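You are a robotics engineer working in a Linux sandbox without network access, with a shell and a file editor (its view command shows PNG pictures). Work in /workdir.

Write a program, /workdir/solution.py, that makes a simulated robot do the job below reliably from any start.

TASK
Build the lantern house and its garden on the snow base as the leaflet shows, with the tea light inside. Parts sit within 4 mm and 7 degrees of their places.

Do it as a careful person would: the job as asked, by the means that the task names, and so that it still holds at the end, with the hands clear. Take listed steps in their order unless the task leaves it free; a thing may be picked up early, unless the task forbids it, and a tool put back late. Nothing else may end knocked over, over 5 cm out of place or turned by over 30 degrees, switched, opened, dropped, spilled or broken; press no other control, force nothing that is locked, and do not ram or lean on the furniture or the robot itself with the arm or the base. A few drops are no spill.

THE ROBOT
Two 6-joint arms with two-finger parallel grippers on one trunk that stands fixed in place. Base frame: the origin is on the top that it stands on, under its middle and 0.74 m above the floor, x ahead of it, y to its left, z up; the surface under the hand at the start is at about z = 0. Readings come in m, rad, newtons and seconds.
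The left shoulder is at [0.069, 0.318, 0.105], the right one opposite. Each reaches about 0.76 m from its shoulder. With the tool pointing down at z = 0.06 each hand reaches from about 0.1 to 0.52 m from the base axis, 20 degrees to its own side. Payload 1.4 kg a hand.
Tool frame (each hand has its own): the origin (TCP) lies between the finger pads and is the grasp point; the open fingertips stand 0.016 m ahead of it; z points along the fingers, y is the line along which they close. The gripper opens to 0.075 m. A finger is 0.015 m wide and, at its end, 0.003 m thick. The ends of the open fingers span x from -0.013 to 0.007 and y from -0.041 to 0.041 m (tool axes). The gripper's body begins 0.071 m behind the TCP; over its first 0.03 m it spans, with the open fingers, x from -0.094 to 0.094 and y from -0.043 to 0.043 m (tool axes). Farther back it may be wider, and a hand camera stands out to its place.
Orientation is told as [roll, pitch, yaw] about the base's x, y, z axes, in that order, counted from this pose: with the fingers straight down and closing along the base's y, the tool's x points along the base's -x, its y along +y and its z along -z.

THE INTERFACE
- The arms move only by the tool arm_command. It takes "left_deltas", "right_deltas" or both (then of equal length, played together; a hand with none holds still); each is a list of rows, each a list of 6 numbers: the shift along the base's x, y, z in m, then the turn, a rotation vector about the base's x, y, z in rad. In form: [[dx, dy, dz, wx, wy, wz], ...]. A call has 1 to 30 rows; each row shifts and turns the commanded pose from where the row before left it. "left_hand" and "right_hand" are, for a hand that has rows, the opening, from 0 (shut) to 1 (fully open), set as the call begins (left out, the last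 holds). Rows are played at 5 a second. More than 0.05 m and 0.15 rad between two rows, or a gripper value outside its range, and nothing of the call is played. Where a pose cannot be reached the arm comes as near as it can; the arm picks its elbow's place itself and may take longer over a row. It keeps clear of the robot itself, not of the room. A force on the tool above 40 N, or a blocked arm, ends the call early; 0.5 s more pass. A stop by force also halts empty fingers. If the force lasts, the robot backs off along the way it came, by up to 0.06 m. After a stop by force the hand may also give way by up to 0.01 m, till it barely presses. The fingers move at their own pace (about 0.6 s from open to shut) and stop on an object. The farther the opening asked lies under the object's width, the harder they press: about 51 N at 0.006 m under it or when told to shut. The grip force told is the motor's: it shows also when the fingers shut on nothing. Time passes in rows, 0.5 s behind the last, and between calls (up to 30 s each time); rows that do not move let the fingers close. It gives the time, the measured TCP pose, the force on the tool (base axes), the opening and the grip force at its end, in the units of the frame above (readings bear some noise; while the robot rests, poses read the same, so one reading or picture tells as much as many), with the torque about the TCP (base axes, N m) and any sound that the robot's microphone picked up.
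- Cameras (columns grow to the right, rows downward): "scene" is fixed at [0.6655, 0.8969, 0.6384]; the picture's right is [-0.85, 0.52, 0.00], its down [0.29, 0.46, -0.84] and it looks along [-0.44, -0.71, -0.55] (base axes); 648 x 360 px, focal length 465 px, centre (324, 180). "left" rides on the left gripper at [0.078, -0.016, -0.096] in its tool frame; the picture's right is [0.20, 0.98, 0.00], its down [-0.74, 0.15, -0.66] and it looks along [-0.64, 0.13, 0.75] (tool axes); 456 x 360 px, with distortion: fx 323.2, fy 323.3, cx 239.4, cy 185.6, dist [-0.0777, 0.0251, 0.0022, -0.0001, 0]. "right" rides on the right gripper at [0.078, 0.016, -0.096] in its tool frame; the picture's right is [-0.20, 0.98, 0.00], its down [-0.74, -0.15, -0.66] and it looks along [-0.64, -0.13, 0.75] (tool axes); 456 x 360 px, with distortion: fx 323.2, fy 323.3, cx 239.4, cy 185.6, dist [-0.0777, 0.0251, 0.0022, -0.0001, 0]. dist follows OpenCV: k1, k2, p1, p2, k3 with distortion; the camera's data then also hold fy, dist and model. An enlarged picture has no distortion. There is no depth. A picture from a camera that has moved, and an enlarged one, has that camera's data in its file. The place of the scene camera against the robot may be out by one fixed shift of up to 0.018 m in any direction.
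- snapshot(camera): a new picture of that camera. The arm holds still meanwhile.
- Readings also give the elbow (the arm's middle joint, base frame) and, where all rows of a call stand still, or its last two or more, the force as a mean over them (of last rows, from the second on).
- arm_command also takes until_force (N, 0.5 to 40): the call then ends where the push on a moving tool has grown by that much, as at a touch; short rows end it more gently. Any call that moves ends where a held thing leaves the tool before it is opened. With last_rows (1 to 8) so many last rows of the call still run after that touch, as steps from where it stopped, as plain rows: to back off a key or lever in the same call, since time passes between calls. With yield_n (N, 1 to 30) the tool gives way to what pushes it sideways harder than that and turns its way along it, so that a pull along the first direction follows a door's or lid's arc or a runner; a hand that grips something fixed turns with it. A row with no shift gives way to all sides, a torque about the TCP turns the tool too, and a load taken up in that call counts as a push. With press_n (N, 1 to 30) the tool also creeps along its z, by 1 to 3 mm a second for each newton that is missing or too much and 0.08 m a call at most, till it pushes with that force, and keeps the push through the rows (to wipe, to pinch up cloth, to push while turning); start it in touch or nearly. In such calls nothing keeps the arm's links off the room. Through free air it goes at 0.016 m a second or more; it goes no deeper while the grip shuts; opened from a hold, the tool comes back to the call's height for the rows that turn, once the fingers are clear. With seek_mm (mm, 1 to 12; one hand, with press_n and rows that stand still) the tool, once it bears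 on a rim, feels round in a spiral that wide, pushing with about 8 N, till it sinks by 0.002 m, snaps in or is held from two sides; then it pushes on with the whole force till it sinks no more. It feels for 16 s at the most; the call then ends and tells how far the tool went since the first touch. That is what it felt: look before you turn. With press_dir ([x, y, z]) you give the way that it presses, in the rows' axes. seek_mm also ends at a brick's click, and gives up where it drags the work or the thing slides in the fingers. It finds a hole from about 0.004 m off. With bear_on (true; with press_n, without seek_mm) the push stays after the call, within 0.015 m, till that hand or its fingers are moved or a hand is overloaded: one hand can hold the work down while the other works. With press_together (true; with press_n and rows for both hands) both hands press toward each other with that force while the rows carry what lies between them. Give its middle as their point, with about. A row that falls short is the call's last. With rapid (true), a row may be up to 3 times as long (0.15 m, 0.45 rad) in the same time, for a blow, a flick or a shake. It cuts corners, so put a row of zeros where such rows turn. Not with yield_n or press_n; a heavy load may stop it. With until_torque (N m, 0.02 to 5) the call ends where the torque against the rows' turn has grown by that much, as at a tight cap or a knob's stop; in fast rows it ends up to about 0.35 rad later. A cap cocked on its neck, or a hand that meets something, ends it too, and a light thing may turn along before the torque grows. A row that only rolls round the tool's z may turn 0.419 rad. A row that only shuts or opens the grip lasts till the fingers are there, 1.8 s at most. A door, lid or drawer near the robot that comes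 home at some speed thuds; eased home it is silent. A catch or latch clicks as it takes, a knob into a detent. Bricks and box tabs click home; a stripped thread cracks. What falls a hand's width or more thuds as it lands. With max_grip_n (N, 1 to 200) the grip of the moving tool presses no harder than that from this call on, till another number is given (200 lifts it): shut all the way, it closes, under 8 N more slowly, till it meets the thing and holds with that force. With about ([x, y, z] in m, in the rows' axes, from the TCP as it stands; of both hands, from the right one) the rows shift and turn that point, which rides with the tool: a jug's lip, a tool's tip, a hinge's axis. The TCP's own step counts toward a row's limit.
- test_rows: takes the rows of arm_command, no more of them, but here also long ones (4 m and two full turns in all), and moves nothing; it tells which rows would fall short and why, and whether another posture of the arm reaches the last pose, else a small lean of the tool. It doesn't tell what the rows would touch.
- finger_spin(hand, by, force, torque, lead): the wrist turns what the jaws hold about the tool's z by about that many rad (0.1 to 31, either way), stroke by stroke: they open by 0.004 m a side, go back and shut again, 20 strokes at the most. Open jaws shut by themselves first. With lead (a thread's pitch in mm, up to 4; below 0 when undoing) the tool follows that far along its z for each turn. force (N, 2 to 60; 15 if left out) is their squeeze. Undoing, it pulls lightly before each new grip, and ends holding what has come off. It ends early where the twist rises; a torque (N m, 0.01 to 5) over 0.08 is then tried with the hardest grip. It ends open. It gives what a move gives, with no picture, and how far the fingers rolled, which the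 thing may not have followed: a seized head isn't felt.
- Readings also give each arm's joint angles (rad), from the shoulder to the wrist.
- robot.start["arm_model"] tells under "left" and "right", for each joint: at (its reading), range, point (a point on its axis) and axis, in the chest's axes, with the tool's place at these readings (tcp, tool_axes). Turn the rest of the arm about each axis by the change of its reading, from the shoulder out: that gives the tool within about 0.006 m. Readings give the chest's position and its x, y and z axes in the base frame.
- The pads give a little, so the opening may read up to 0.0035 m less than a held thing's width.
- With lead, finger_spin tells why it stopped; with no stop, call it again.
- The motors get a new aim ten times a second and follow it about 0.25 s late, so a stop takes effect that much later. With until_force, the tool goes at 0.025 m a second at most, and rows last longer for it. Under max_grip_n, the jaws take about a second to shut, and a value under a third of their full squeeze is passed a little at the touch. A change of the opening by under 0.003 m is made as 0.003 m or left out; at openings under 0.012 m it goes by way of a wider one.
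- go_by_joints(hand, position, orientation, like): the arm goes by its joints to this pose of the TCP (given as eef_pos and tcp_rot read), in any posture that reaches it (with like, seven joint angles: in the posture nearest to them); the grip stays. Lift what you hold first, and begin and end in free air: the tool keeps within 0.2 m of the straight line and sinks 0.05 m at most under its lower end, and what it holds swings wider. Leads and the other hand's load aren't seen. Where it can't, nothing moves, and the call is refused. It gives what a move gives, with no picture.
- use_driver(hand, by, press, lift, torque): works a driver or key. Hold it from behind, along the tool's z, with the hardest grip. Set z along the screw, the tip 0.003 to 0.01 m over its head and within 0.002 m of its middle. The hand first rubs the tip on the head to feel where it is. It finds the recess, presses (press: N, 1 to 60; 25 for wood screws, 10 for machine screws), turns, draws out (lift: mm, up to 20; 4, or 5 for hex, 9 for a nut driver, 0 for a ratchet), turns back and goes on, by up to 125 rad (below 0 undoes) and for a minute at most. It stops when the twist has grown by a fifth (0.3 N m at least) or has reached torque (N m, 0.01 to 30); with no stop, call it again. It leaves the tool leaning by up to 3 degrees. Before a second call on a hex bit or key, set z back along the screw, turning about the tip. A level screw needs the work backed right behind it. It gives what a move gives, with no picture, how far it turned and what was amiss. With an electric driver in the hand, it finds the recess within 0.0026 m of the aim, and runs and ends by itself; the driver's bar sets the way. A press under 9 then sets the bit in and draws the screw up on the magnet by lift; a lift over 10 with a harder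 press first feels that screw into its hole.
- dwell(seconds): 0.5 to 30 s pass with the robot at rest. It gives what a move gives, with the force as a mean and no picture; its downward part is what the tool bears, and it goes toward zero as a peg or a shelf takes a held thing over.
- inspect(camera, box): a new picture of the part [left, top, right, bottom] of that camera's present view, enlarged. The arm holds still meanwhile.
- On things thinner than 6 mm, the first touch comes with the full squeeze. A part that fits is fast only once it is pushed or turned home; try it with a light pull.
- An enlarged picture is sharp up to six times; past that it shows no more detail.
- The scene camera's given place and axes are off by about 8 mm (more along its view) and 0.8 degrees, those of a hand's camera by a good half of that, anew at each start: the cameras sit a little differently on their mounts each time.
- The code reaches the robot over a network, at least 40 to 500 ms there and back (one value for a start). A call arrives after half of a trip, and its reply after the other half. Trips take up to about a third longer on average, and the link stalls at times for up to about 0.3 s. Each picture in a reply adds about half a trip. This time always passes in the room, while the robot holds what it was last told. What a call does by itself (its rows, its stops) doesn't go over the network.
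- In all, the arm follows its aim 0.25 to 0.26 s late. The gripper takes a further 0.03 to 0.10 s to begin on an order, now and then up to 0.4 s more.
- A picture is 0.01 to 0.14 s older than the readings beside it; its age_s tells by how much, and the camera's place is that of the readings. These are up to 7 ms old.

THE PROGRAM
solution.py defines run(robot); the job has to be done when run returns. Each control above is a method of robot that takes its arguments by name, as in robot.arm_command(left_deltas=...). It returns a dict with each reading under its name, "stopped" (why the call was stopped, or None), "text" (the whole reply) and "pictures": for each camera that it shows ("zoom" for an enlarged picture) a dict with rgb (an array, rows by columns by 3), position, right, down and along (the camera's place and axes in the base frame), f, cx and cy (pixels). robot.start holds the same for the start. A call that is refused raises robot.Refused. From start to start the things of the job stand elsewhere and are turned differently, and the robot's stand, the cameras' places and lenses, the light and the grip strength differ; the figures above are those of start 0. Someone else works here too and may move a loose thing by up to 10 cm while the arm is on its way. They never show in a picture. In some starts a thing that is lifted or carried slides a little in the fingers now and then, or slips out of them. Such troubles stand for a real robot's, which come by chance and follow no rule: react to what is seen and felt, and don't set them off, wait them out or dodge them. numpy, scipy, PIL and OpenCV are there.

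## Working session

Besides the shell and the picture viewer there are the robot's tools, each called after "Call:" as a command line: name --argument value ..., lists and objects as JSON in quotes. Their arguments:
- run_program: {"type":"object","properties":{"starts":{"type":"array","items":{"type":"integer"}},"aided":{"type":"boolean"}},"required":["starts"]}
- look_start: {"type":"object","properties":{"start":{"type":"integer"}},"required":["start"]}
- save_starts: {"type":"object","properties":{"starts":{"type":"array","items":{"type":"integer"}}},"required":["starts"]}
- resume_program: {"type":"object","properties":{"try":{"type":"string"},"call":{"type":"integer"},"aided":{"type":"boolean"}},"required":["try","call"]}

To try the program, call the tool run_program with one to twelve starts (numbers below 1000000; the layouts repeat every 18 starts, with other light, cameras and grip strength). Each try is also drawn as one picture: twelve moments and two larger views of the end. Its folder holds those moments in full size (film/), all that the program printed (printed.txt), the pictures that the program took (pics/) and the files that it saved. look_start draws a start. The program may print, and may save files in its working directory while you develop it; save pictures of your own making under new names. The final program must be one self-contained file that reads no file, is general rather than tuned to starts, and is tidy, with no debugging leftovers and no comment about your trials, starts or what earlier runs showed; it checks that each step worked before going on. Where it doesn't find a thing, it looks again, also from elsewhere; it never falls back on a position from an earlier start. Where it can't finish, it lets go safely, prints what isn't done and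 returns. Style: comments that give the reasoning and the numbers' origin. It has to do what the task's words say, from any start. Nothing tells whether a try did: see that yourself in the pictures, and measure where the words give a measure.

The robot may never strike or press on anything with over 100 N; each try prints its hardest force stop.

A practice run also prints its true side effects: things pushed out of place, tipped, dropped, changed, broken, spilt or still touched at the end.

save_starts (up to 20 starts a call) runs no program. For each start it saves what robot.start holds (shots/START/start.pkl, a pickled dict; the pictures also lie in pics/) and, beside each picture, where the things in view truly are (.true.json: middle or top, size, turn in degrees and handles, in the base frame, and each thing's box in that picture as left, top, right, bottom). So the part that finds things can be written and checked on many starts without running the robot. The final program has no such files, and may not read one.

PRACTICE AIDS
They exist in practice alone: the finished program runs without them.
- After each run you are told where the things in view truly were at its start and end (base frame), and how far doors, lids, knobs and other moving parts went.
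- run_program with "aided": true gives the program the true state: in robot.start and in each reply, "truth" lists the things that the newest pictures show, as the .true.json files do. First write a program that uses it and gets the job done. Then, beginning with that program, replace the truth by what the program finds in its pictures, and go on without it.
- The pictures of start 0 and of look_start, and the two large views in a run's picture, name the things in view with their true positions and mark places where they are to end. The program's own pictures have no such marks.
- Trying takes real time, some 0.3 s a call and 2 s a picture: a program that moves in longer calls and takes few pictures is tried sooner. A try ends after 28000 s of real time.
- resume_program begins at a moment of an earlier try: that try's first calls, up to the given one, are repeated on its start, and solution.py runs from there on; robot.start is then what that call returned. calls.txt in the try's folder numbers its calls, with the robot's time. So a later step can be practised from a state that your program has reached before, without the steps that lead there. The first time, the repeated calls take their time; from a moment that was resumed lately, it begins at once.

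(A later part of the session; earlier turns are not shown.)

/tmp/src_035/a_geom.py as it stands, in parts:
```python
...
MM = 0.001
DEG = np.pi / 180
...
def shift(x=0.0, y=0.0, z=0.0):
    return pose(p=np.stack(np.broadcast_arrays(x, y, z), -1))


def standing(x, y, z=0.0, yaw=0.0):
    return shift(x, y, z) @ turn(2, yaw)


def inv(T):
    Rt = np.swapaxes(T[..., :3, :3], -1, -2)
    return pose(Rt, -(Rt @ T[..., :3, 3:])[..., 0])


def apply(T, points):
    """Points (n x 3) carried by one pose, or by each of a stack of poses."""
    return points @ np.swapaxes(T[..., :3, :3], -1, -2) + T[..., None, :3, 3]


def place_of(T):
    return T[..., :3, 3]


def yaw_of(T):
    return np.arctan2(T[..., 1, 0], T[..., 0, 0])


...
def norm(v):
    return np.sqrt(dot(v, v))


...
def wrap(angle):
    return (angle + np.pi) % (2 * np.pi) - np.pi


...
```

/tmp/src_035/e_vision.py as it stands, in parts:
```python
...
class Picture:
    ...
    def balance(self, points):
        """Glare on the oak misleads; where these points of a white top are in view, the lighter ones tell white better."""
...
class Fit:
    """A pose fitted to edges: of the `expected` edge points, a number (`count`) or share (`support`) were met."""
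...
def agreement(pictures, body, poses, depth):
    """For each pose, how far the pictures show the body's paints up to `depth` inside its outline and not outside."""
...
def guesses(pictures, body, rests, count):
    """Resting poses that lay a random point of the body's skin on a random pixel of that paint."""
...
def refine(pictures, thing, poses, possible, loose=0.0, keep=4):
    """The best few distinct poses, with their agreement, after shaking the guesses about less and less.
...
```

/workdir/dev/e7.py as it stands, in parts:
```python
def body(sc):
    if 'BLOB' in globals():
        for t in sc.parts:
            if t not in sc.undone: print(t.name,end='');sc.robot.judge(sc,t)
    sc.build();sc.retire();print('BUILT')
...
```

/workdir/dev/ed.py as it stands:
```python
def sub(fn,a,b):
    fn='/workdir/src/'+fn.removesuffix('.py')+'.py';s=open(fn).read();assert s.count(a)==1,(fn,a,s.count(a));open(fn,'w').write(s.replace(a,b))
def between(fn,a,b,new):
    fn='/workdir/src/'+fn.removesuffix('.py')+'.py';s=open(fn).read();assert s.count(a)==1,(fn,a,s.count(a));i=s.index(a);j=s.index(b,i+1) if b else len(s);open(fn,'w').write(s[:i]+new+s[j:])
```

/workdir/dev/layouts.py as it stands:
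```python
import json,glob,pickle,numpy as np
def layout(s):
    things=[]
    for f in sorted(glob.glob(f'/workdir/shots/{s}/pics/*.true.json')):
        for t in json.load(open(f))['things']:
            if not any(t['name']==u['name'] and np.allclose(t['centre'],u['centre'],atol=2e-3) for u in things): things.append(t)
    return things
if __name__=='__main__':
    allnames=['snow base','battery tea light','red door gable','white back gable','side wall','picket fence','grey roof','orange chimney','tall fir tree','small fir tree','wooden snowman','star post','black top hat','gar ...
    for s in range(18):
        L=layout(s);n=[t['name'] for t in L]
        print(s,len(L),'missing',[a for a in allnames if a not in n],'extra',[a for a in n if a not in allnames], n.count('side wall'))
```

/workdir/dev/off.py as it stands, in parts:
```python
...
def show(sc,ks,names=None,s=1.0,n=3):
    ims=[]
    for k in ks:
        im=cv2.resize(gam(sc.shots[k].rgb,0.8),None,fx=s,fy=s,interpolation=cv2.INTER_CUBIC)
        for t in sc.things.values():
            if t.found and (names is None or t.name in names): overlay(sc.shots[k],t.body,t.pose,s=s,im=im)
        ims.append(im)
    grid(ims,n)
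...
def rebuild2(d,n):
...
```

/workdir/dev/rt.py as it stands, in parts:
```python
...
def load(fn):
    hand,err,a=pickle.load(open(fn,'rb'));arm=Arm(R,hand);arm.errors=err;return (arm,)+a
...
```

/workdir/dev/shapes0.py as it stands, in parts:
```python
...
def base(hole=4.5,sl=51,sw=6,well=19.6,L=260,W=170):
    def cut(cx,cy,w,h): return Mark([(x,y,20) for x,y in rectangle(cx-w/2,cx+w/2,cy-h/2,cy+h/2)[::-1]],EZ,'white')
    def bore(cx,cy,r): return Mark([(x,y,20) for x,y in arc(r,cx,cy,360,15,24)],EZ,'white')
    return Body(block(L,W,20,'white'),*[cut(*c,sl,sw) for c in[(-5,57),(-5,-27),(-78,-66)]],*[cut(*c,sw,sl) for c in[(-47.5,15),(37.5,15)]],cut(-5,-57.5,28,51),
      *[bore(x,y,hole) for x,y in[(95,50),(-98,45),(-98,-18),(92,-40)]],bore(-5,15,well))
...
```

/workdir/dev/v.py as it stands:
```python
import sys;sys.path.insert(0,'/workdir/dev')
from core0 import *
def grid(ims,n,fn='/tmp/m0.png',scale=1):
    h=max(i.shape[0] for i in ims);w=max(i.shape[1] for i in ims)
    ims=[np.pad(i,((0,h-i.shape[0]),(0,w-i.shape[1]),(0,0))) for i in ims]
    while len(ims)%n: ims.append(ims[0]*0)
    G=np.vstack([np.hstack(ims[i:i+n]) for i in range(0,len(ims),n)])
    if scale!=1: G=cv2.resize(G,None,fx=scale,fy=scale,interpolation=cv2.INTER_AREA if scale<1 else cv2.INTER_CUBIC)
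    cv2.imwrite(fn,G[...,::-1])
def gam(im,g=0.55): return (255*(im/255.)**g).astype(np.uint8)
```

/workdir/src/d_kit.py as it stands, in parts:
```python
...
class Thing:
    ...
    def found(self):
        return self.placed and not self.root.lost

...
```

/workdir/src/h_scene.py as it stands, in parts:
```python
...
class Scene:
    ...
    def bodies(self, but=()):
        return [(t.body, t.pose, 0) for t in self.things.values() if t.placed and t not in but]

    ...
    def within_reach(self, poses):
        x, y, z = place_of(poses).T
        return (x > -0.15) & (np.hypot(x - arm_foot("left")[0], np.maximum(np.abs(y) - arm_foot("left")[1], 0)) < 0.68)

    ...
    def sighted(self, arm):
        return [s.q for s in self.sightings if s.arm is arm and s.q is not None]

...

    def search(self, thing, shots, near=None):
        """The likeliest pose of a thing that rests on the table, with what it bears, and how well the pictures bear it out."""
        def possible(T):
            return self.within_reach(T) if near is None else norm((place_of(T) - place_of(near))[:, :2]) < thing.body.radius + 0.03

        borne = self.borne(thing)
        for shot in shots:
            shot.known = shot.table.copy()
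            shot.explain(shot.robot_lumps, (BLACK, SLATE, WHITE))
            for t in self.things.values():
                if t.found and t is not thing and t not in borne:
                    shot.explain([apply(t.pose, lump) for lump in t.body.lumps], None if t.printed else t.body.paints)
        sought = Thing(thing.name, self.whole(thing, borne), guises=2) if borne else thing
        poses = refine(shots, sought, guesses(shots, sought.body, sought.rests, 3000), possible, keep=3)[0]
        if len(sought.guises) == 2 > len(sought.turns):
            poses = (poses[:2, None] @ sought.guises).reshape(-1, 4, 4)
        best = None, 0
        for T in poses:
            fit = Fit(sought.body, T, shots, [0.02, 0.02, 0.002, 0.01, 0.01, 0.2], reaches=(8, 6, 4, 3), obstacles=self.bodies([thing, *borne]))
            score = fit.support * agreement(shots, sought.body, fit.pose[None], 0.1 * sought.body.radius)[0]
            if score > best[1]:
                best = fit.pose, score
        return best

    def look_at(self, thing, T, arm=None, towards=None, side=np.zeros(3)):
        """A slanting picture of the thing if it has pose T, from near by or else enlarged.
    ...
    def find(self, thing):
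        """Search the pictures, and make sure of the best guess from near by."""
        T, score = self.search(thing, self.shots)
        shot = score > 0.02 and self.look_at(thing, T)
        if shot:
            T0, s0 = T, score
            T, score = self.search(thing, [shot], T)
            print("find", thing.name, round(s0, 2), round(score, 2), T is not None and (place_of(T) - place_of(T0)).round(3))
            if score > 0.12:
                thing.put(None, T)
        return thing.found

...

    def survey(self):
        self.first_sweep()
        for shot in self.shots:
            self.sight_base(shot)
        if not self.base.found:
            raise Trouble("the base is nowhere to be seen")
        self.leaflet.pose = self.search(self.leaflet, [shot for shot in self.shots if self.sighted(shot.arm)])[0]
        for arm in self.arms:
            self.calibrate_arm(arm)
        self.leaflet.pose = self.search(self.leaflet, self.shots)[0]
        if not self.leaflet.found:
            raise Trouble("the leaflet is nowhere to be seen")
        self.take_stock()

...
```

View /tmp/m0.png

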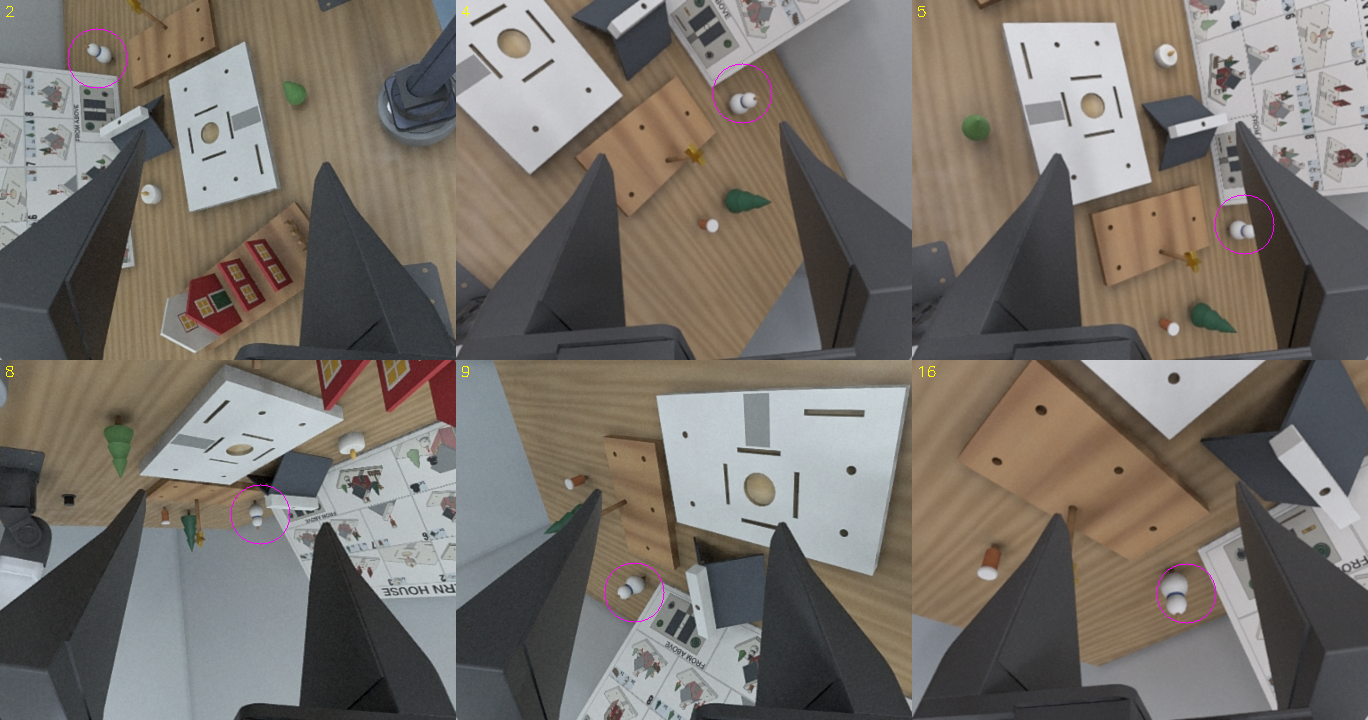

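```bash
cd /workdir/dev; export OMP_NUM_THREADS=1; cat > x19.py <<'E'
from lib import *
for d in sorted(glob.glob('/workdir/runs/0[23]*')):
    try: M=pickle.load(open(d+'/marks.pkl','rb'))
    except Exception: continue
    if not M:
        try: shots,log,P,E=pickle.load(open(d+'/out.pkl','rb'))
        except Exception: continue
        T=P['leaflet'];tr=[t for k,kw,r in log for t in r.get('truth',[]) if 'leaflet' in t['name']]
    else: m=list(M.values())[0];T=m['things']['leaflet'][1];tr=m['truth'].get('leaflet')
    if tr: print(os.path.basename(d),((place_of(T)-tr[-1]['centre'])[:2]/MM).round(),round(wrap(yaw_of(T)-tr[-1]['yaw']*DEG)/DEG),end=' | ')
E
python x19.py; sed -n 1,40p off.py
```

```text
020_start1 [ -6. -17.] -2 | 022_start1 [ -6. -17.] -2 | 023_start1 [ -6. -17.] -2 | 024_start1 [ -6. -17.] -2 | 026_start1 [ -5. -17.] -3 | 026_start4 [ -9. -13.] -2 | 027_start1 [ -5. -17.] -3 | 028_start1 [ -5. -17.] -3 | 029_start20 [  4. -10.] -1 | 029_start21 [ -2. 106.] -1 | 029_start22 [ -2. -95.] -2 | 029_start25 [-11. -16.] -2 | 030_start21 [-6. -3.] -1 | 030_start25 [ -8. -11.] -1 | 031_start20 [  3. -11.] 0 | 031_start39 [-5. -5.] 0 | 033_start20 [  4. -11.] -1 | 033_start23 [-6. 18.] 1 | 035_start36 [10.  3.] 0 | 035_start38 [  5. -10.] -1 | 035_start40 [ -8. -89.] -1 | 035_start41 [-8. 20.] 1 | 035_start45 [7. 8.] 1 | 035_start47 [-4. -3.] 0 | 035_start49 [ -2. -15.] -1 | 035_start51 [ 4. 19.] 2 | # rebuild a Scene from a saved survey
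from lib import *
from fake import Fake
def rundir(n): return f'/workdir/runs/{"010" if n<9 else "011"}_start{n}'
def rebuild(n):
    shots,truth,B,L,E=pickle.load(open(rundir(n)+'/out.pkl','rb'))
    R=Fake(n);Shot.sight_fingers=lambda s:[];sc=Scene(R)
    for a,(e,m) in zip(sc.arms,E): a.errors,a.nominal_mount,a.doubt=e,m,0;a.reading=forward(a.hand,a.readings_of(sc.parking[a]))
    for x in shots:
        rgb,f,c,d,T,bl,hand,q,gap,reading=x;a=sc.arms[HANDS.index(hand)];C=reading@a.nominal_mount
        keep=a.reading;a.reading=reading
        s=Shot(a,dict(rgb=rgb,f=f[0],fy=f[1],cx=c[0],cy=c[1],dist=d,position=C[:3,3],right=C[:3,0],down=C[:3,1],along=C[:3,2]))
        if hasattr(sc,'robot_lumps'): s.robot_lumps=sc.robot_lumps()
        a.reading=keep;sc.shots.append(s)
    sc.base.pose=B;sc.leaflet.pose=L
    P={}
    for t in truth:
        nm=NAMES.get(t['name'])
        if nm: P[nm]=t
    walls=sorted([t for t in truth if t['name']=='side wall'],key=lambda t:norm(np.array(t['centre'])-P['red gable']['centre']))
    P['right wall'],P['left wall']=walls[0],walls[-1]
    M=B@inv(standing(*P['base']['centre'][:2],0,P['base']['yaw']*DEG))
    return sc,{k:(apply(M,np.array([t['centre']]))[0],t['yaw']*DEG+yaw_of(M),t['tilt']) for k,t in P.items()}
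def show(sc,ks,names=None,s=1.0,n=3):
    ims=[]
    for k in ks:
        im=cv2.resize(gam(sc.shots[k].rgb,0.8),None,fx=s,fy=s,interpolation=cv2.INTER_CUBIC)
        for t in sc.things.values():
            if t.found and (names is None or t.name in names): overlay(sc.shots[k],t.body,t.pose,s=s,im=im)
        ims.append(im)
    grid(ims,n)
if __name__=='__main__':
    sc,P=rebuild(int(sys.argv[1]));grid([cv2.resize(s.rgb.astype(np.uint8),(266,210),interpolation=cv2.INTER_AREA) for s in sc.shots],5)
def rebuild2(d,n):
    shots,log,P,E=pickle.load(open(f'/workdir/runs/{d}/out.pkl','rb'))
    R=Fake(n%18);Shot.sight_fingers=lambda s:[];sc=Job(R)
    for a,(e,m) in zip(sc.arms,E): a.errors,a.nominal_mount,a.doubt=e,m,0;a.reading=forward(a.hand,a.readings_of(sc.parking[a]))
    for x in shots:
        rgb,f,c,d,T,bl,hand,q,gap,reading=x[:10];a=sc.arms[HANDS.index(hand)];C=reading@a.nominal_mount
        keep=a.reading;a.reading=reading;a.gap=gap
```

```bash
cd /workdir/dev; export OMP_NUM_THREADS=1; sed -n 40,70p off.py; cat > x20.py <<'E'
from off import *
for d,n in (('035_start40',40),('029_start21',21),('029_start22',22)):
    r=rebuild2(d,n);sc=r[0] if type(r) is tuple else r
    shots,log,P,E=pickle.load(open(f'/workdir/runs/{d}/out.pkl','rb'))
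    t=[t for k,kw,r in log for t in r.get('truth',[]) if 'leaflet' in t['name']][-1];T=standing(*t['centre'][:2],0,t['yaw']*DEG)
    S=sc.shots[:14]
    for th in sc.things.values():
        if th.root is th and th is not sc.base: th.on_host=None
    sc.base.pose=P['base']
    for k in range(3):
        F,s=sc.search(sc.leaflet,S);print(d,(place_of(inv(T)@F)/MM).round(),round(s,3))
    xs=np.arange(-120,121,20)*MM
    print(agreement(S,sc.leaflet.body,standing(*place_of(T)[:2],0,yaw_of(F))@shift(xs,place_of(inv(T)@F)[1]),0.026).round(3))
    if n==40: sc.leaflet.pose=T;show(sc,range(12),['leaflet'],0.75,4)
E
python x20.py
```

```text
        keep=a.reading;a.reading=reading;a.gap=gap
        s=Shot(a,dict(rgb=rgb,f=f[0],fy=f[1],cx=c[0],cy=c[1],dist=d,position=C[:3,3],right=C[:3,0],down=C[:3,1],along=C[:3,2]))
        fixed = [(MAST, np.eye(4))] + [(FOOT, foot_pose(hand)) for hand in HANDS]
        s.robot_lumps=[apply(T, lump) for body, T in fixed for lump in body.lumps]+a.lumps()+sc.other(a).lumps()
        a.reading=keep;sc.shots.append(s)
    for k,T in P.items(): sc.things[k].put(None,T)
    return sc
035_start40 [13. -8.  5.] 0.274
035_start40 [13. -8.  5.] 0.273
035_start40 [13. -8.  5.] 0.273
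[0.294 0.273 0.33  0.33  0.339 0.357 0.415 0.457 0.374 0.351 0.387 0.369 0.327]
029_start21 [ 4. -5. 10.] 0.336
029_start21 [ 4. -6. 12.] 0.364
029_start21 [ 4. -6. 12.] 0.365
[0.382 0.397 0.433 0.438 0.447 0.478 0.565 0.496 0.422 0.427 0.427 0.408 0.372]
029_start22 [11. -6. 12.] 0.286
029_start22 [11. -6. 12.] 0.286
029_start22 [11. -6. 12.] 0.287
[0.282 0.298 0.335 0.345 0.375 0.386 0.508 0.507 0.416 0.414 0.414 0.42  0.383]
```

View /tmp/m0.png

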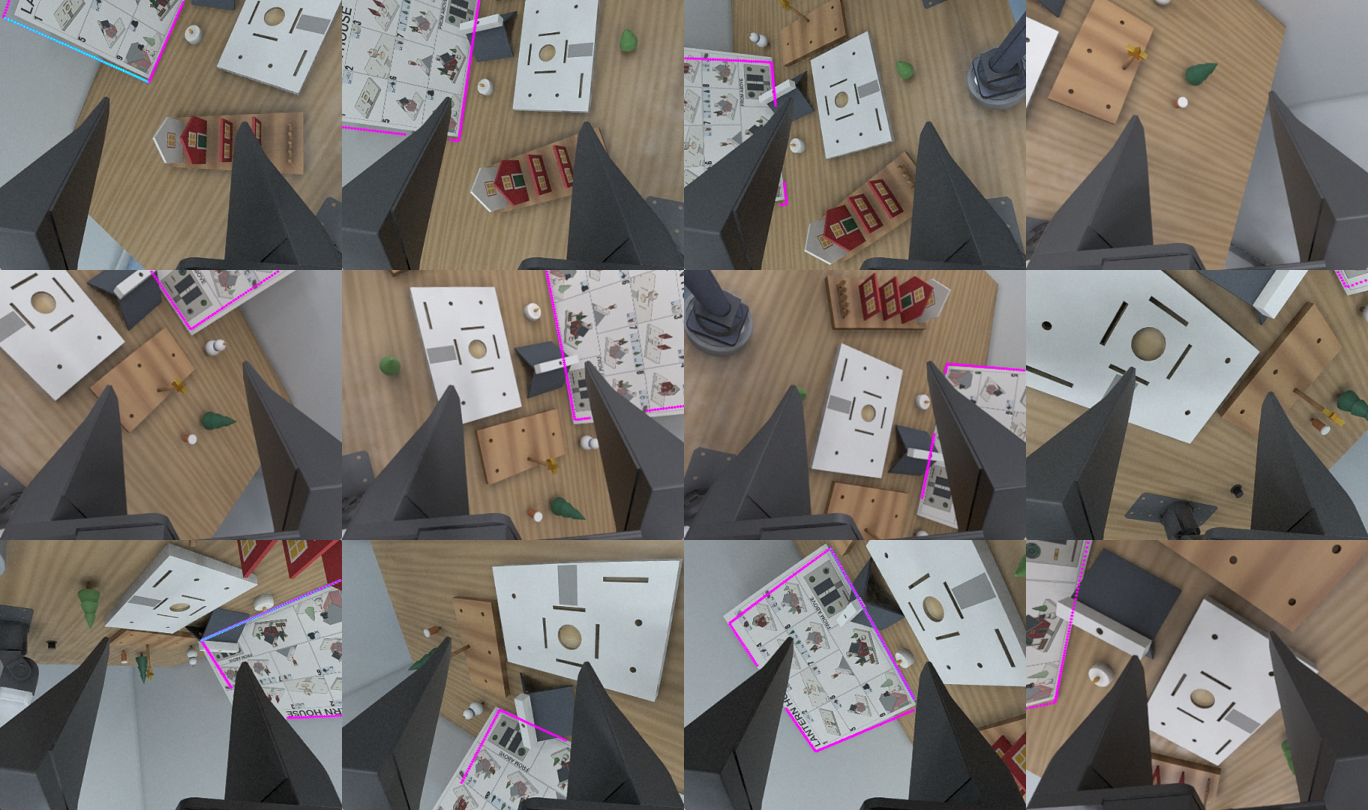

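```bash
cd /workdir/dev; export OMP_NUM_THREADS=1; cat > x20.py <<'E'
from off import *
for d,n in (('035_start40',40),('029_start21',21),('029_start22',22)):
    sc=rebuild2(d,n)
    shots,log,P,E=pickle.load(open(f'/workdir/runs/{d}/out.pkl','rb'))
    t=[t for k,kw,r in log for t in r.get('truth',[]) if 'leaflet' in t['name']][-1];T=standing(*t['centre'][:2],0,t['yaw']*DEG)
    first=[i for i,x in enumerate(shots) if x[0].shape!=shots[0][0].shape];print(first[:3])
    for th in sc.things.values():
        if th is not sc.base: th.host=None;th.on_host=None
    for N in (15,):
      S=sc.shots[:N]
      for shot in S[7:]:
        top=apply(sc.base.pose,sc.base.body.top);shot.balance(top)
      for k in range(4):
        F,s=sc.search(sc.leaflet,S);print(d,N,(place_of(inv(T)@F)/MM).round(),round(s,3))
        poses,v=refine(S,sc.leaflet,guesses(S,sc.leaflet.body,sc.leaflet.rests,3000),sc.within_reach,keep=3)
        print('    ',[((place_of(inv(T)@p)/MM).round()[:2].tolist(),round(x,2)) for p,x in zip(poses,v)],[round(Fit(sc.leaflet.body,p,S,[0.02,0.02,0.002,0.01,0.01,0.2],reaches=(8,6,4,3),obstacles=sc.bodies([sc.leaflet])).support,2) for p in poses])
E
python x20.py
```

```text
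[]
035_start40 15 [90. -8.  4.] 0.138
     [([-738.0, -236.0], np.float64(0.45)), ([-550.0, -132.0], np.float64(0.44)), ([90.0, -0.0], np.float64(0.42))] [np.float64(0.01), np.float64(0.23), np.float64(0.34)]
035_start40 15 [13. -8.  4.] 0.241
     [([19.0, -4.0], np.float64(0.46)), ([-811.0, -193.0], np.float64(0.43)), ([-537.0, -118.0], np.float64(0.42))] [np.float64(0.56), np.float64(0.02), np.float64(0.21)]
035_start40 15 [13. -8.  4.] 0.239
     [([89.0, 2.0], np.float64(0.42)), ([-694.0, -215.0], np.float64(0.41)), ([6.0, -188.0], np.float64(0.41))] [np.float64(0.34), np.float64(0.29), np.float64(0.28)]
035_start40 15 [90. -8.  4.] 0.14
     [([20.0, -4.0], np.float64(0.46)), ([-726.0, -244.0], np.float64(0.45)), ([-547.0, -201.0], np.float64(0.41))] [np.float64(0.55), np.float64(0.01), np.float64(0.27)]
[]
029_start21 15 [ 4. -5. 12.] 0.364
     [([8.0, -5.0], np.float64(0.58)), ([456.0, 11.0], np.float64(0.43)), ([21.0, -181.0], np.float64(0.42))] [np.float64(0.65), np.float64(0.38), np.float64(0.23)]
029_start21 15 [ 4. -5. 12.] 0.362
     [([10.0, -0.0], np.float64(0.58)), ([532.0, 6.0], np.float64(0.44)), ([-60.0, -186.0], np.float64(0.43))] [np.float64(0.59), np.float64(0.33), np.float64(0.33)]
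029_start21 15 [ 4. -5. 12.] 0.361
     [([9.0, -3.0], np.float64(0.58)), ([14.0, -184.0], np.float64(0.45)), ([453.0, 9.0], np.float64(0.43))] [np.float64(0.63), np.float64(0.37), np.float64(0.39)]
029_start21 15 [ 4. -5. 11.] 0.357
     [([8.0, -2.0], np.float64(0.58)), ([9.0, -186.0], np.float64(0.45)), ([531.0, 7.0], np.float64(0.44))] [np.float64(0.63), np.float64(0.35), np.float64(0.32)]
[]
029_start22 15 [369. -18.   7.] 0.152
     [([13.0, -5.0], np.float64(0.56)), ([-10.0, -171.0], np.float64(0.45)), ([378.0, 2.0], np.float64(0.42))] [np.float64(0.53), np.float64(0.22), np.float64(0.35)]
029_start22 15 [12. -5. 11.] 0.284
     [([89.0, -3.0], np.float64(0.49)), ([-9.0, -169.0], np.float64(0.44)), ([368.0, -2.0], np.float64(0.42))] [np.float64(0.31), np.float64(0.21), np.float64(0.4)]
029_start22 15 [16. -3.  4.] 0.283
     [([15.0, -2.0], np.float64(0.55)), ([-1.0, -188.0], np.float64(0.48)), ([379.0, 6.0], np.float64(0.43))] [np.float64(0.52), np.float64(0.35), np.float64(0.33)]
029_start22 15 [16. -3.  5.] 0.28
     [([14.0, -4.0], np.float64(0.56)), ([-2.0, -161.0], np.float64(0.44)), ([367.0, -9.0], np.float64(0.42))] [np.float64(0.51), np.float64(0.23), np.float64(0.39)]
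```

```bash
cd /workdir/dev; export OMP_NUM_THREADS=1; python - <<'E'
from ed import *
sub('h_scene','''    def search(self, thing, shots, near=None):
        """The likeliest pose of a thing that rests on the table, with what it bears, and how well the pictures bear it out."""
        def possible(T):
            return self.within_reach(T) if near is None else norm((place_of(T) - place_of(near))[:, :2]) < thing.body.radius + 0.03

''','''    def search(self, thing, shots, possible):
        """The likeliest pose of a thing that rests on the table, with what it bears, and how well the pictures bear it out."""
''')
sub('h_scene','''        T, score = self.search(thing, self.shots)
        shot = score > 0.02 and self.look_at(thing, T)
        if shot:
            T0, s0 = T, score
            T, score = self.search(thing, [shot], T)
            print("find", thing.name, round(s0, 2), round(score, 2), T is not None and (place_of(T) - place_of(T0)).round(3))
''','''        guess, score = self.search(thing, self.shots, self.within_reach)
        shot = score > 0.02 and self.look_at(thing, guess)
        if shot:
            s0 = score
            T, score = self.search(thing, [shot], lambda T: norm(place_of(T) - place_of(guess)) < thing.body.radius + 0.03)
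            print("find", thing.name, round(s0, 2), round(score, 2), T is not None and (place_of(T) - place_of(guess)).round(3))
''')
sub('h_scene','''    def survey(self):''','''    def find_leaflet(self, shots):
        """It faces the base. Pale walls and floors look much like it, so one search alone may go astray."""
        def possible(T):
            x, y, _ = place_of(inv(T) @ self.base.pose).T
            return self.within_reach(T) & (np.abs(x) < -y)

        self.leaflet.pose = max((self.search(self.leaflet, shots, possible) for _ in range(4)), key=lambda found: found[1])[0]

    def survey(self):''')
sub('h_scene','''        self.leaflet.pose = self.search(self.leaflet, [shot for shot in self.shots if self.sighted(shot.arm)])[0]
''','''        self.find_leaflet([shot for shot in self.shots if self.sighted(shot.arm)])
''')
sub('h_scene','''        self.leaflet.pose = self.search(self.leaflet, self.shots)[0]
''','''        self.find_leaflet(self.shots)
''')
E
cat > x20.py <<'E'
from off import *
for d in sys.argv[1:]:
    sc=rebuild2(d,int(d.split('start')[1]))
    shots,log,P,E=pickle.load(open(f'/workdir/runs/{d}/out.pkl','rb'))
    t=[t for k,kw,r in log for t in r.get('truth',[]) if 'leaflet' in t['name']][-1];T=standing(*t['centre'][:2],0,t['yaw']*DEG)
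    for th in sc.things.values():
        if th is not sc.base: th.host=None;th.on_host=None
    S=sc.shots[:15];del sc.shots[15:]
    for shot in S[7:]: shot.balance(apply(sc.base.pose,sc.base.body.top))
    out=[];_s=sc.search
    def search(*a):
        F,s=_s(*a);out.append(f'{place_of(inv(T)@F)[0]/MM:.0f},{place_of(inv(T)@F)[1]/MM:.0f}:{s:.2f}');return F,s
    sc.search=search;t0=time.time();sc.find_leaflet(S[:7]);out.append('|');sc.find_leaflet(S);print(d,*out,round(time.time()-t0),flush=True)
E
(python x20.py 035_start40 029_start21 029_start22 035_start36 035_start38 035_start41 > /tmp/a.txt 2>&1 & python x20.py 035_start45 035_start47 035_start49 035_start51 029_start25 029_start20 > /tmp/b.txt 2>&1; wait); cat /tmp/a.txt /tmp/b.txt
```

```text
035_start40 11,-10:0.30 11,-10:0.30 11,-10:0.30 11,-10:0.30 | 91,-8:0.14 13,-8:0.24 13,-8:0.24 90,-8:0.14 11
029_start21 4,-9:0.33 4,-9:0.33 4,-9:0.33 -79,1:0.17 | 4,-5:0.36 4,-5:0.36 4,-5:0.36 5,-4:0.33 13
029_start22 14,-4:0.30 16,-5:0.32 12,-7:0.28 16,-5:0.32 | 727,-338:0.17 16,-3:0.28 12,-5:0.29 16,-3:0.28 12
035_start36 -10,6:0.32 -10,6:0.32 -10,6:0.33 -10,6:0.33 | -9,5:0.31 -9,5:0.31 -9,5:0.31 -9,5:0.30 10
035_start38 3,11:0.20 4,11:0.22 3,11:0.20 3,11:0.20 | 3,11:0.35 3,11:0.34 3,11:0.35 3,11:0.35 12
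035_start41 -8,-20:0.30 -8,-20:0.28 -8,-20:0.29 -8,-20:0.29 | -8,-20:0.35 -8,-20:0.31 -8,-20:0.31 -8,-20:0.31 10
035_start45 -6,2:0.27 -6,2:0.27 -7,2:0.27 -6,2:0.27 | -7,7:0.22 -7,4:0.21 -7,7:0.22 -7,7:0.22 12
035_start47 4,-1:0.37 4,-1:0.37 4,-1:0.37 4,-1:0.37 | 4,-1:0.31 5,-0:0.31 4,-1:0.31 4,-1:0.31 10
035_start49 14,12:0.34 14,12:0.34 14,12:0.34 14,12:0.33 | 7,12:0.26 11,10:0.26 12,9:0.22 11,10:0.23 12
035_start51 -19,3:0.36 -19,3:0.36 -19,3:0.36 -19,3:0.36 | -19,4:0.27 -20,4:0.27 -18,4:0.26 -19,4:0.26 14
029_start25 11,-11:0.35 11,-11:0.35 11,-11:0.34 20,-8:0.29 | 14,-7:0.36 14,-7:0.36 14,-7:0.36 14,-7:0.36 10
029_start20 5,9:0.20 5,9:0.20 5,9:0.21 5,9:0.21 | 4,11:0.28 4,12:0.27 4,11:0.28 4,11:0.28 10
```

```bash
cd /workdir; ls; wc -l src/*.py; ls dev; cat dev/build.sh; cat dev/common.py; cat dev/e7.py
```

```text
dev
pics
runs
shots
solution.py
src
start0
   136 src/a_geom.py
    68 src/b_kin.py
   235 src/c_solid.py
   229 src/d_kit.py
    60 src/d_tool.py
   275 src/e_vision.py
   231 src/f_arm.py
   146 src/g_plan.py
   322 src/h_scene.py
   131 src/i_grasp.py
   501 src/j_job.py
  2334 total
a3.py
a4.py
a5.py
a6.py
a7.py
blob.py
build.sh
c1.py
common.py
core0.py
d1.py
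d2.py
d3.py
dbg1.py
draw_layouts.py
dry.py
e1.py
e2.py
e3.py
e4.py
e5.py
e6.py
e7.py
e8.py
e9.py
ed.py
exp_common.py
fake.py
jl.py
kin0.py
layouts.py
leaf.py
lf.py
lg.py
lib.py
m1.py
m2.py
m3.py
m4.py
m5.py
mk.py
off.py
old_solution_e5.py
p1.py
parts.py
r1.py
rb.py
rt.py
s1.py
s2.py
sb.py
sh.py
sh2.py
shapes0.py
sum.py
t1.py
t10.py
t11.py
t12.py
t13.py
t2.py
t3.py
t4.py
t5.py
t6.py
t7.py
t8.py
t9.py
tr.py
v.py
vlib.py
w.py
x1.py
x10.py
x11.py
x12.py
x13.py
x14.py
x15.py
x16.py
x17.py
x18.py
x19.py
x2.py
x20.py
x3.py
x4.py
x5.py
x6.py
x7.py
x8.py
x8b.py
x9.py
xlib.py
#!/bin/bash
cd /workdir; cat src/*.py "$@" > solution.py; python -c "import ast;ast.parse(open('/workdir/solution.py').read())"; wc -l solution.py


import pickle, time, traceback
np.set_printoptions(precision=4,suppress=True,linewidth=170,legacy='1.25')
NAMES={'snow base':'base','battery tea light':'tea light','red door gable':'red gable','white back gable':'white gable','picket fence':'fence','grey roof':'roof','orange chimney':'chimney','tall fir tree':'tall tree','small fir tree':'small tree','wooden snowman':'snowman','star post':'star','black top hat':'hat','garden block':'garden block','wall block':'rack','lantern house leaflet':'leaflet','side wall':'wall'}
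def pack(s): return (s.rgb.astype(np.uint8),s.lens.focal,s.lens.centre,s.lens.distortion,s.pose,s.blind.astype(np.uint8),s.arm.hand,s.q,s.gap,s.reading,getattr(s,'fits',[]))
class Spy:
    def __init__(s,robot): s.r=robot;s.start=robot.start;s.Refused=robot.Refused;s.truth={};s.n=0;s.log=[];s.seen={};s.done={};s.current=None;s.damaged=None;s.note(robot.start)
    def note(s,r):
        for x in r.get('truth',[]):
            k=NAMES.get(x['name'],x['name'])
            s.truth[k]=[y for y in r['truth'] if y['name']==x['name']]
        sc=s.__dict__.get('sc')
        if sc is None: return
        for x in r.get('truth',[]):
            k=NAMES.get(x['name'],x['name']);c=np.array(x['centre']);held=[a.load.name for a in sc.arms if a.load]
            if k=='wall':
                if not s.done.get('right wall'): continue
                k=min(('left wall','right wall'),key=lambda n:norm(place_of(sc.things[n].home.pose)-c))
            if k in held or k not in sc.things or (k==s.current and k not in s.seen): s.seen.pop(k,None);continue
            if k in s.seen and (norm(c-s.seen[k][0])>0.0025 or abs(x['tilt']-s.seen[k][1])>3):
                print('  WATCH',s.n+1,k,s.seen[k],'->',c,x['tilt'],x['yaw'])
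                if s.done.get(k) and norm(c-s.done[k])>0.008: s.damaged=k
                s.seen[k]=(c,x['tilt'])
            s.seen.setdefault(k,(c,x['tilt']))
    def compare(s,se):
        try:
            th,sc=se.thing,se.job;b=s.truth['base'][0];B=standing(*b['centre'][:2],0,b['yaw']*DEG);G=B@inv(sc.base.pose)
            g=apply(G@th.pose,(th.body.middle*[0,0,1])[None])[0];S=(G@se.seat.pose)[:3,:3]
            x=min(s.truth['wall' if 'wall' in th.name else th.name],key=lambda x:norm(x['centre']-g))
            print('   = foot',(se.foot()/MM).round(1),'true-est',((x['centre']-g)@S/MM).round(),'tilt',x['tilt'],round(tilt_of(th.pose)/DEG,1))
        except KeyError: pass
    def brief(s): return [l for l in s.last['text'].splitlines() if not l.startswith(('left','right','time','chest'))]
    def judge(s,sc,thing):
        try:
            b=s.truth['base'][0];B=standing(*b['centre'][:2],0,b['yaw']*DEG);G=B@inv(sc.base.pose)@thing.home.pose
            g=apply(G,(thing.body.middle*[0,0,1])[None])[0]
            x=min(s.truth['wall' if 'wall' in thing.name else thing.name],key=lambda x:norm(x['centre']-g))
            s.done[thing.name]=list(x['centre']);s.seen[thing.name]=(np.array(x['centre']),x['tilt'])
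            print('  TRUE',((x['centre']-g)@B[:3,:3]/MM).round(),'foot',x['foot_top_z'][0],'tilt',x['tilt'],'yaw',round(wrap(x['yaw']*DEG-yaw_of(G))/DEG),'base',b['centre'][:2],b['yaw'])
        except KeyError: pass
    def __getattr__(s,k):
        def f(**kw):
            r=getattr(s.r,k)(**kw);s.note(r);s.last=r;s.n+=1
            s.log.append((k,kw,{a:b for a,b in r.items() if a!='pictures'}))
            if k=='arm_command' and 'seek_mm' not in kw and (r['stopped'] or 'reach' in r['text']):print('  !',s.n,r['stopped'],[l[:200] for l in r['text'].splitlines() if 'reach' in l])
            if s.damaged and not globals().get('GO_ON'): raise RuntimeError('damaged '+s.damaged)
            if s.n-s.__dict__.get('since',s.n)>150: raise RuntimeError('too long')
            return r
        return f
import base64,zlib
def state_of(sc):
    name=lambda h:None if h is None else getattr(h,'name',None) or h.hand
    arms=[{k:(v.__dict__ if k=='lens' else name(v) if k=='load' else v) for k,v in a.__dict__.items() if k!='robot'} for a in sc.arms]
    things={k:(name(t.host),t.on_host) for k,t in sc.things.items()};targets={k:([t.home]+t.spares).index(t.target) for k,t in sc.things.items() if t.target in [t.home]+t.spares[:4] and t.target and t.target.host}
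    return copy.deepcopy(dict(undone=[t.name for t in sc.undone],arms=arms,things=things,targets=targets,parking=[sc.parking[a] for a in sc.arms],n=sc.robot.n,truth=sc.robot.truth,extra={k:v for k,v in sc.__dict__.items() if k in('notes',)}))
def restore(cls,robot,d):
    sc=cls.__new__(cls);sc.robot=robot;sc.things=kit();sc.base,sc.leaflet=sc.things['base'],sc.things['leaflet'];sc.shots,sc.sightings,sc.arms=[],[],[]
    for x in d['arms']:
        a=Arm.__new__(Arm);a.__dict__.update(x);a.robot=robot;a.lens=Lens.__new__(Lens);a.lens.__dict__.update(x['lens']);a.load=x['load'] and sc.things[x['load']];a.load_width=x.get('load_width',0.005);a.refused=x.get('refused',[]);sc.arms.append(a)
    by={**sc.things,**{a.hand:a for a in sc.arms},None:None}
    for k,(h,T) in d['things'].items(): sc.things[k].host,sc.things[k].on_host=by[h],T
    for k,t in sc.things.items(): t.target=([t.home]+t.spares)[d.get('targets',{}).get(k,0)]
    sc.parking=dict(zip(sc.arms,d['parking']));robot.n=d['n'];robot.truth=d['truth'];sc.__dict__.update(d['extra'])
    sc.parts=[t for t in sc.things.values() if t.grips];sc.undone=[sc.things[k] for k in d['undone']] if 'undone' in d else [t for t in sc.parts if not t.at_home]
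    return sc
MARKS={}
def mark(sc,label):
    key=label
    while key in MARKS: key+='+'
    MARKS[key]=state_of(sc);sc.robot.current=label if label in sc.things else sc.robot.current;print('# mark',label,sc.robot.n,round(time.process_time()))
    if label in sc.things or label=='end': sc.robot.since=sc.robot.n
def unblob(b): return pickle.loads(zlib.decompress(base64.b64decode(b)))
ALL=[]
_look=Scene.look
def _keep(sc,*a):
    ALL.append(_look(sc,*a))
    for k,x in enumerate(ALL):
        if type(x) is not tuple and x not in sc.shots: ALL[k]=pack(x)
    return ALL[-1]
Scene.look=_keep
def harness(robot,body):
    robot=Spy(robot);t=time.process_time()
    if 'BLOB' in globals(): sc=restore(Job,robot,unblob(BLOB))
    else: sc=Job(robot);sc.robot=robot
    n0=robot.n;robot.sc=sc
    try: body(sc)
    except Trouble as e: print('TROUBLE',e)
    except Exception: print(traceback.format_exc()[-700:])
    print('cpu',round(time.process_time()-t),'calls',robot.n,'pics',len(ALL))
    pickle.dump(([s if type(s) is tuple else pack(s) for s in ALL],[('none',{},{})]*n0+robot.log,{k:t.pose for k,t in sc.things.items() if t.found},[(a.errors,a.nominal_mount) for a in sc.arms]),open('out.pkl','wb'))
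    pickle.dump(MARKS,open('marks.pkl','wb'))
def body(sc):
    if 'BLOB' in globals():
        for t in sc.parts:
            if t not in sc.undone: print(t.name,end='');sc.robot.judge(sc,t)
    sc.build();sc.retire();print('BUILT')
def run(robot): harness(robot,body)
```

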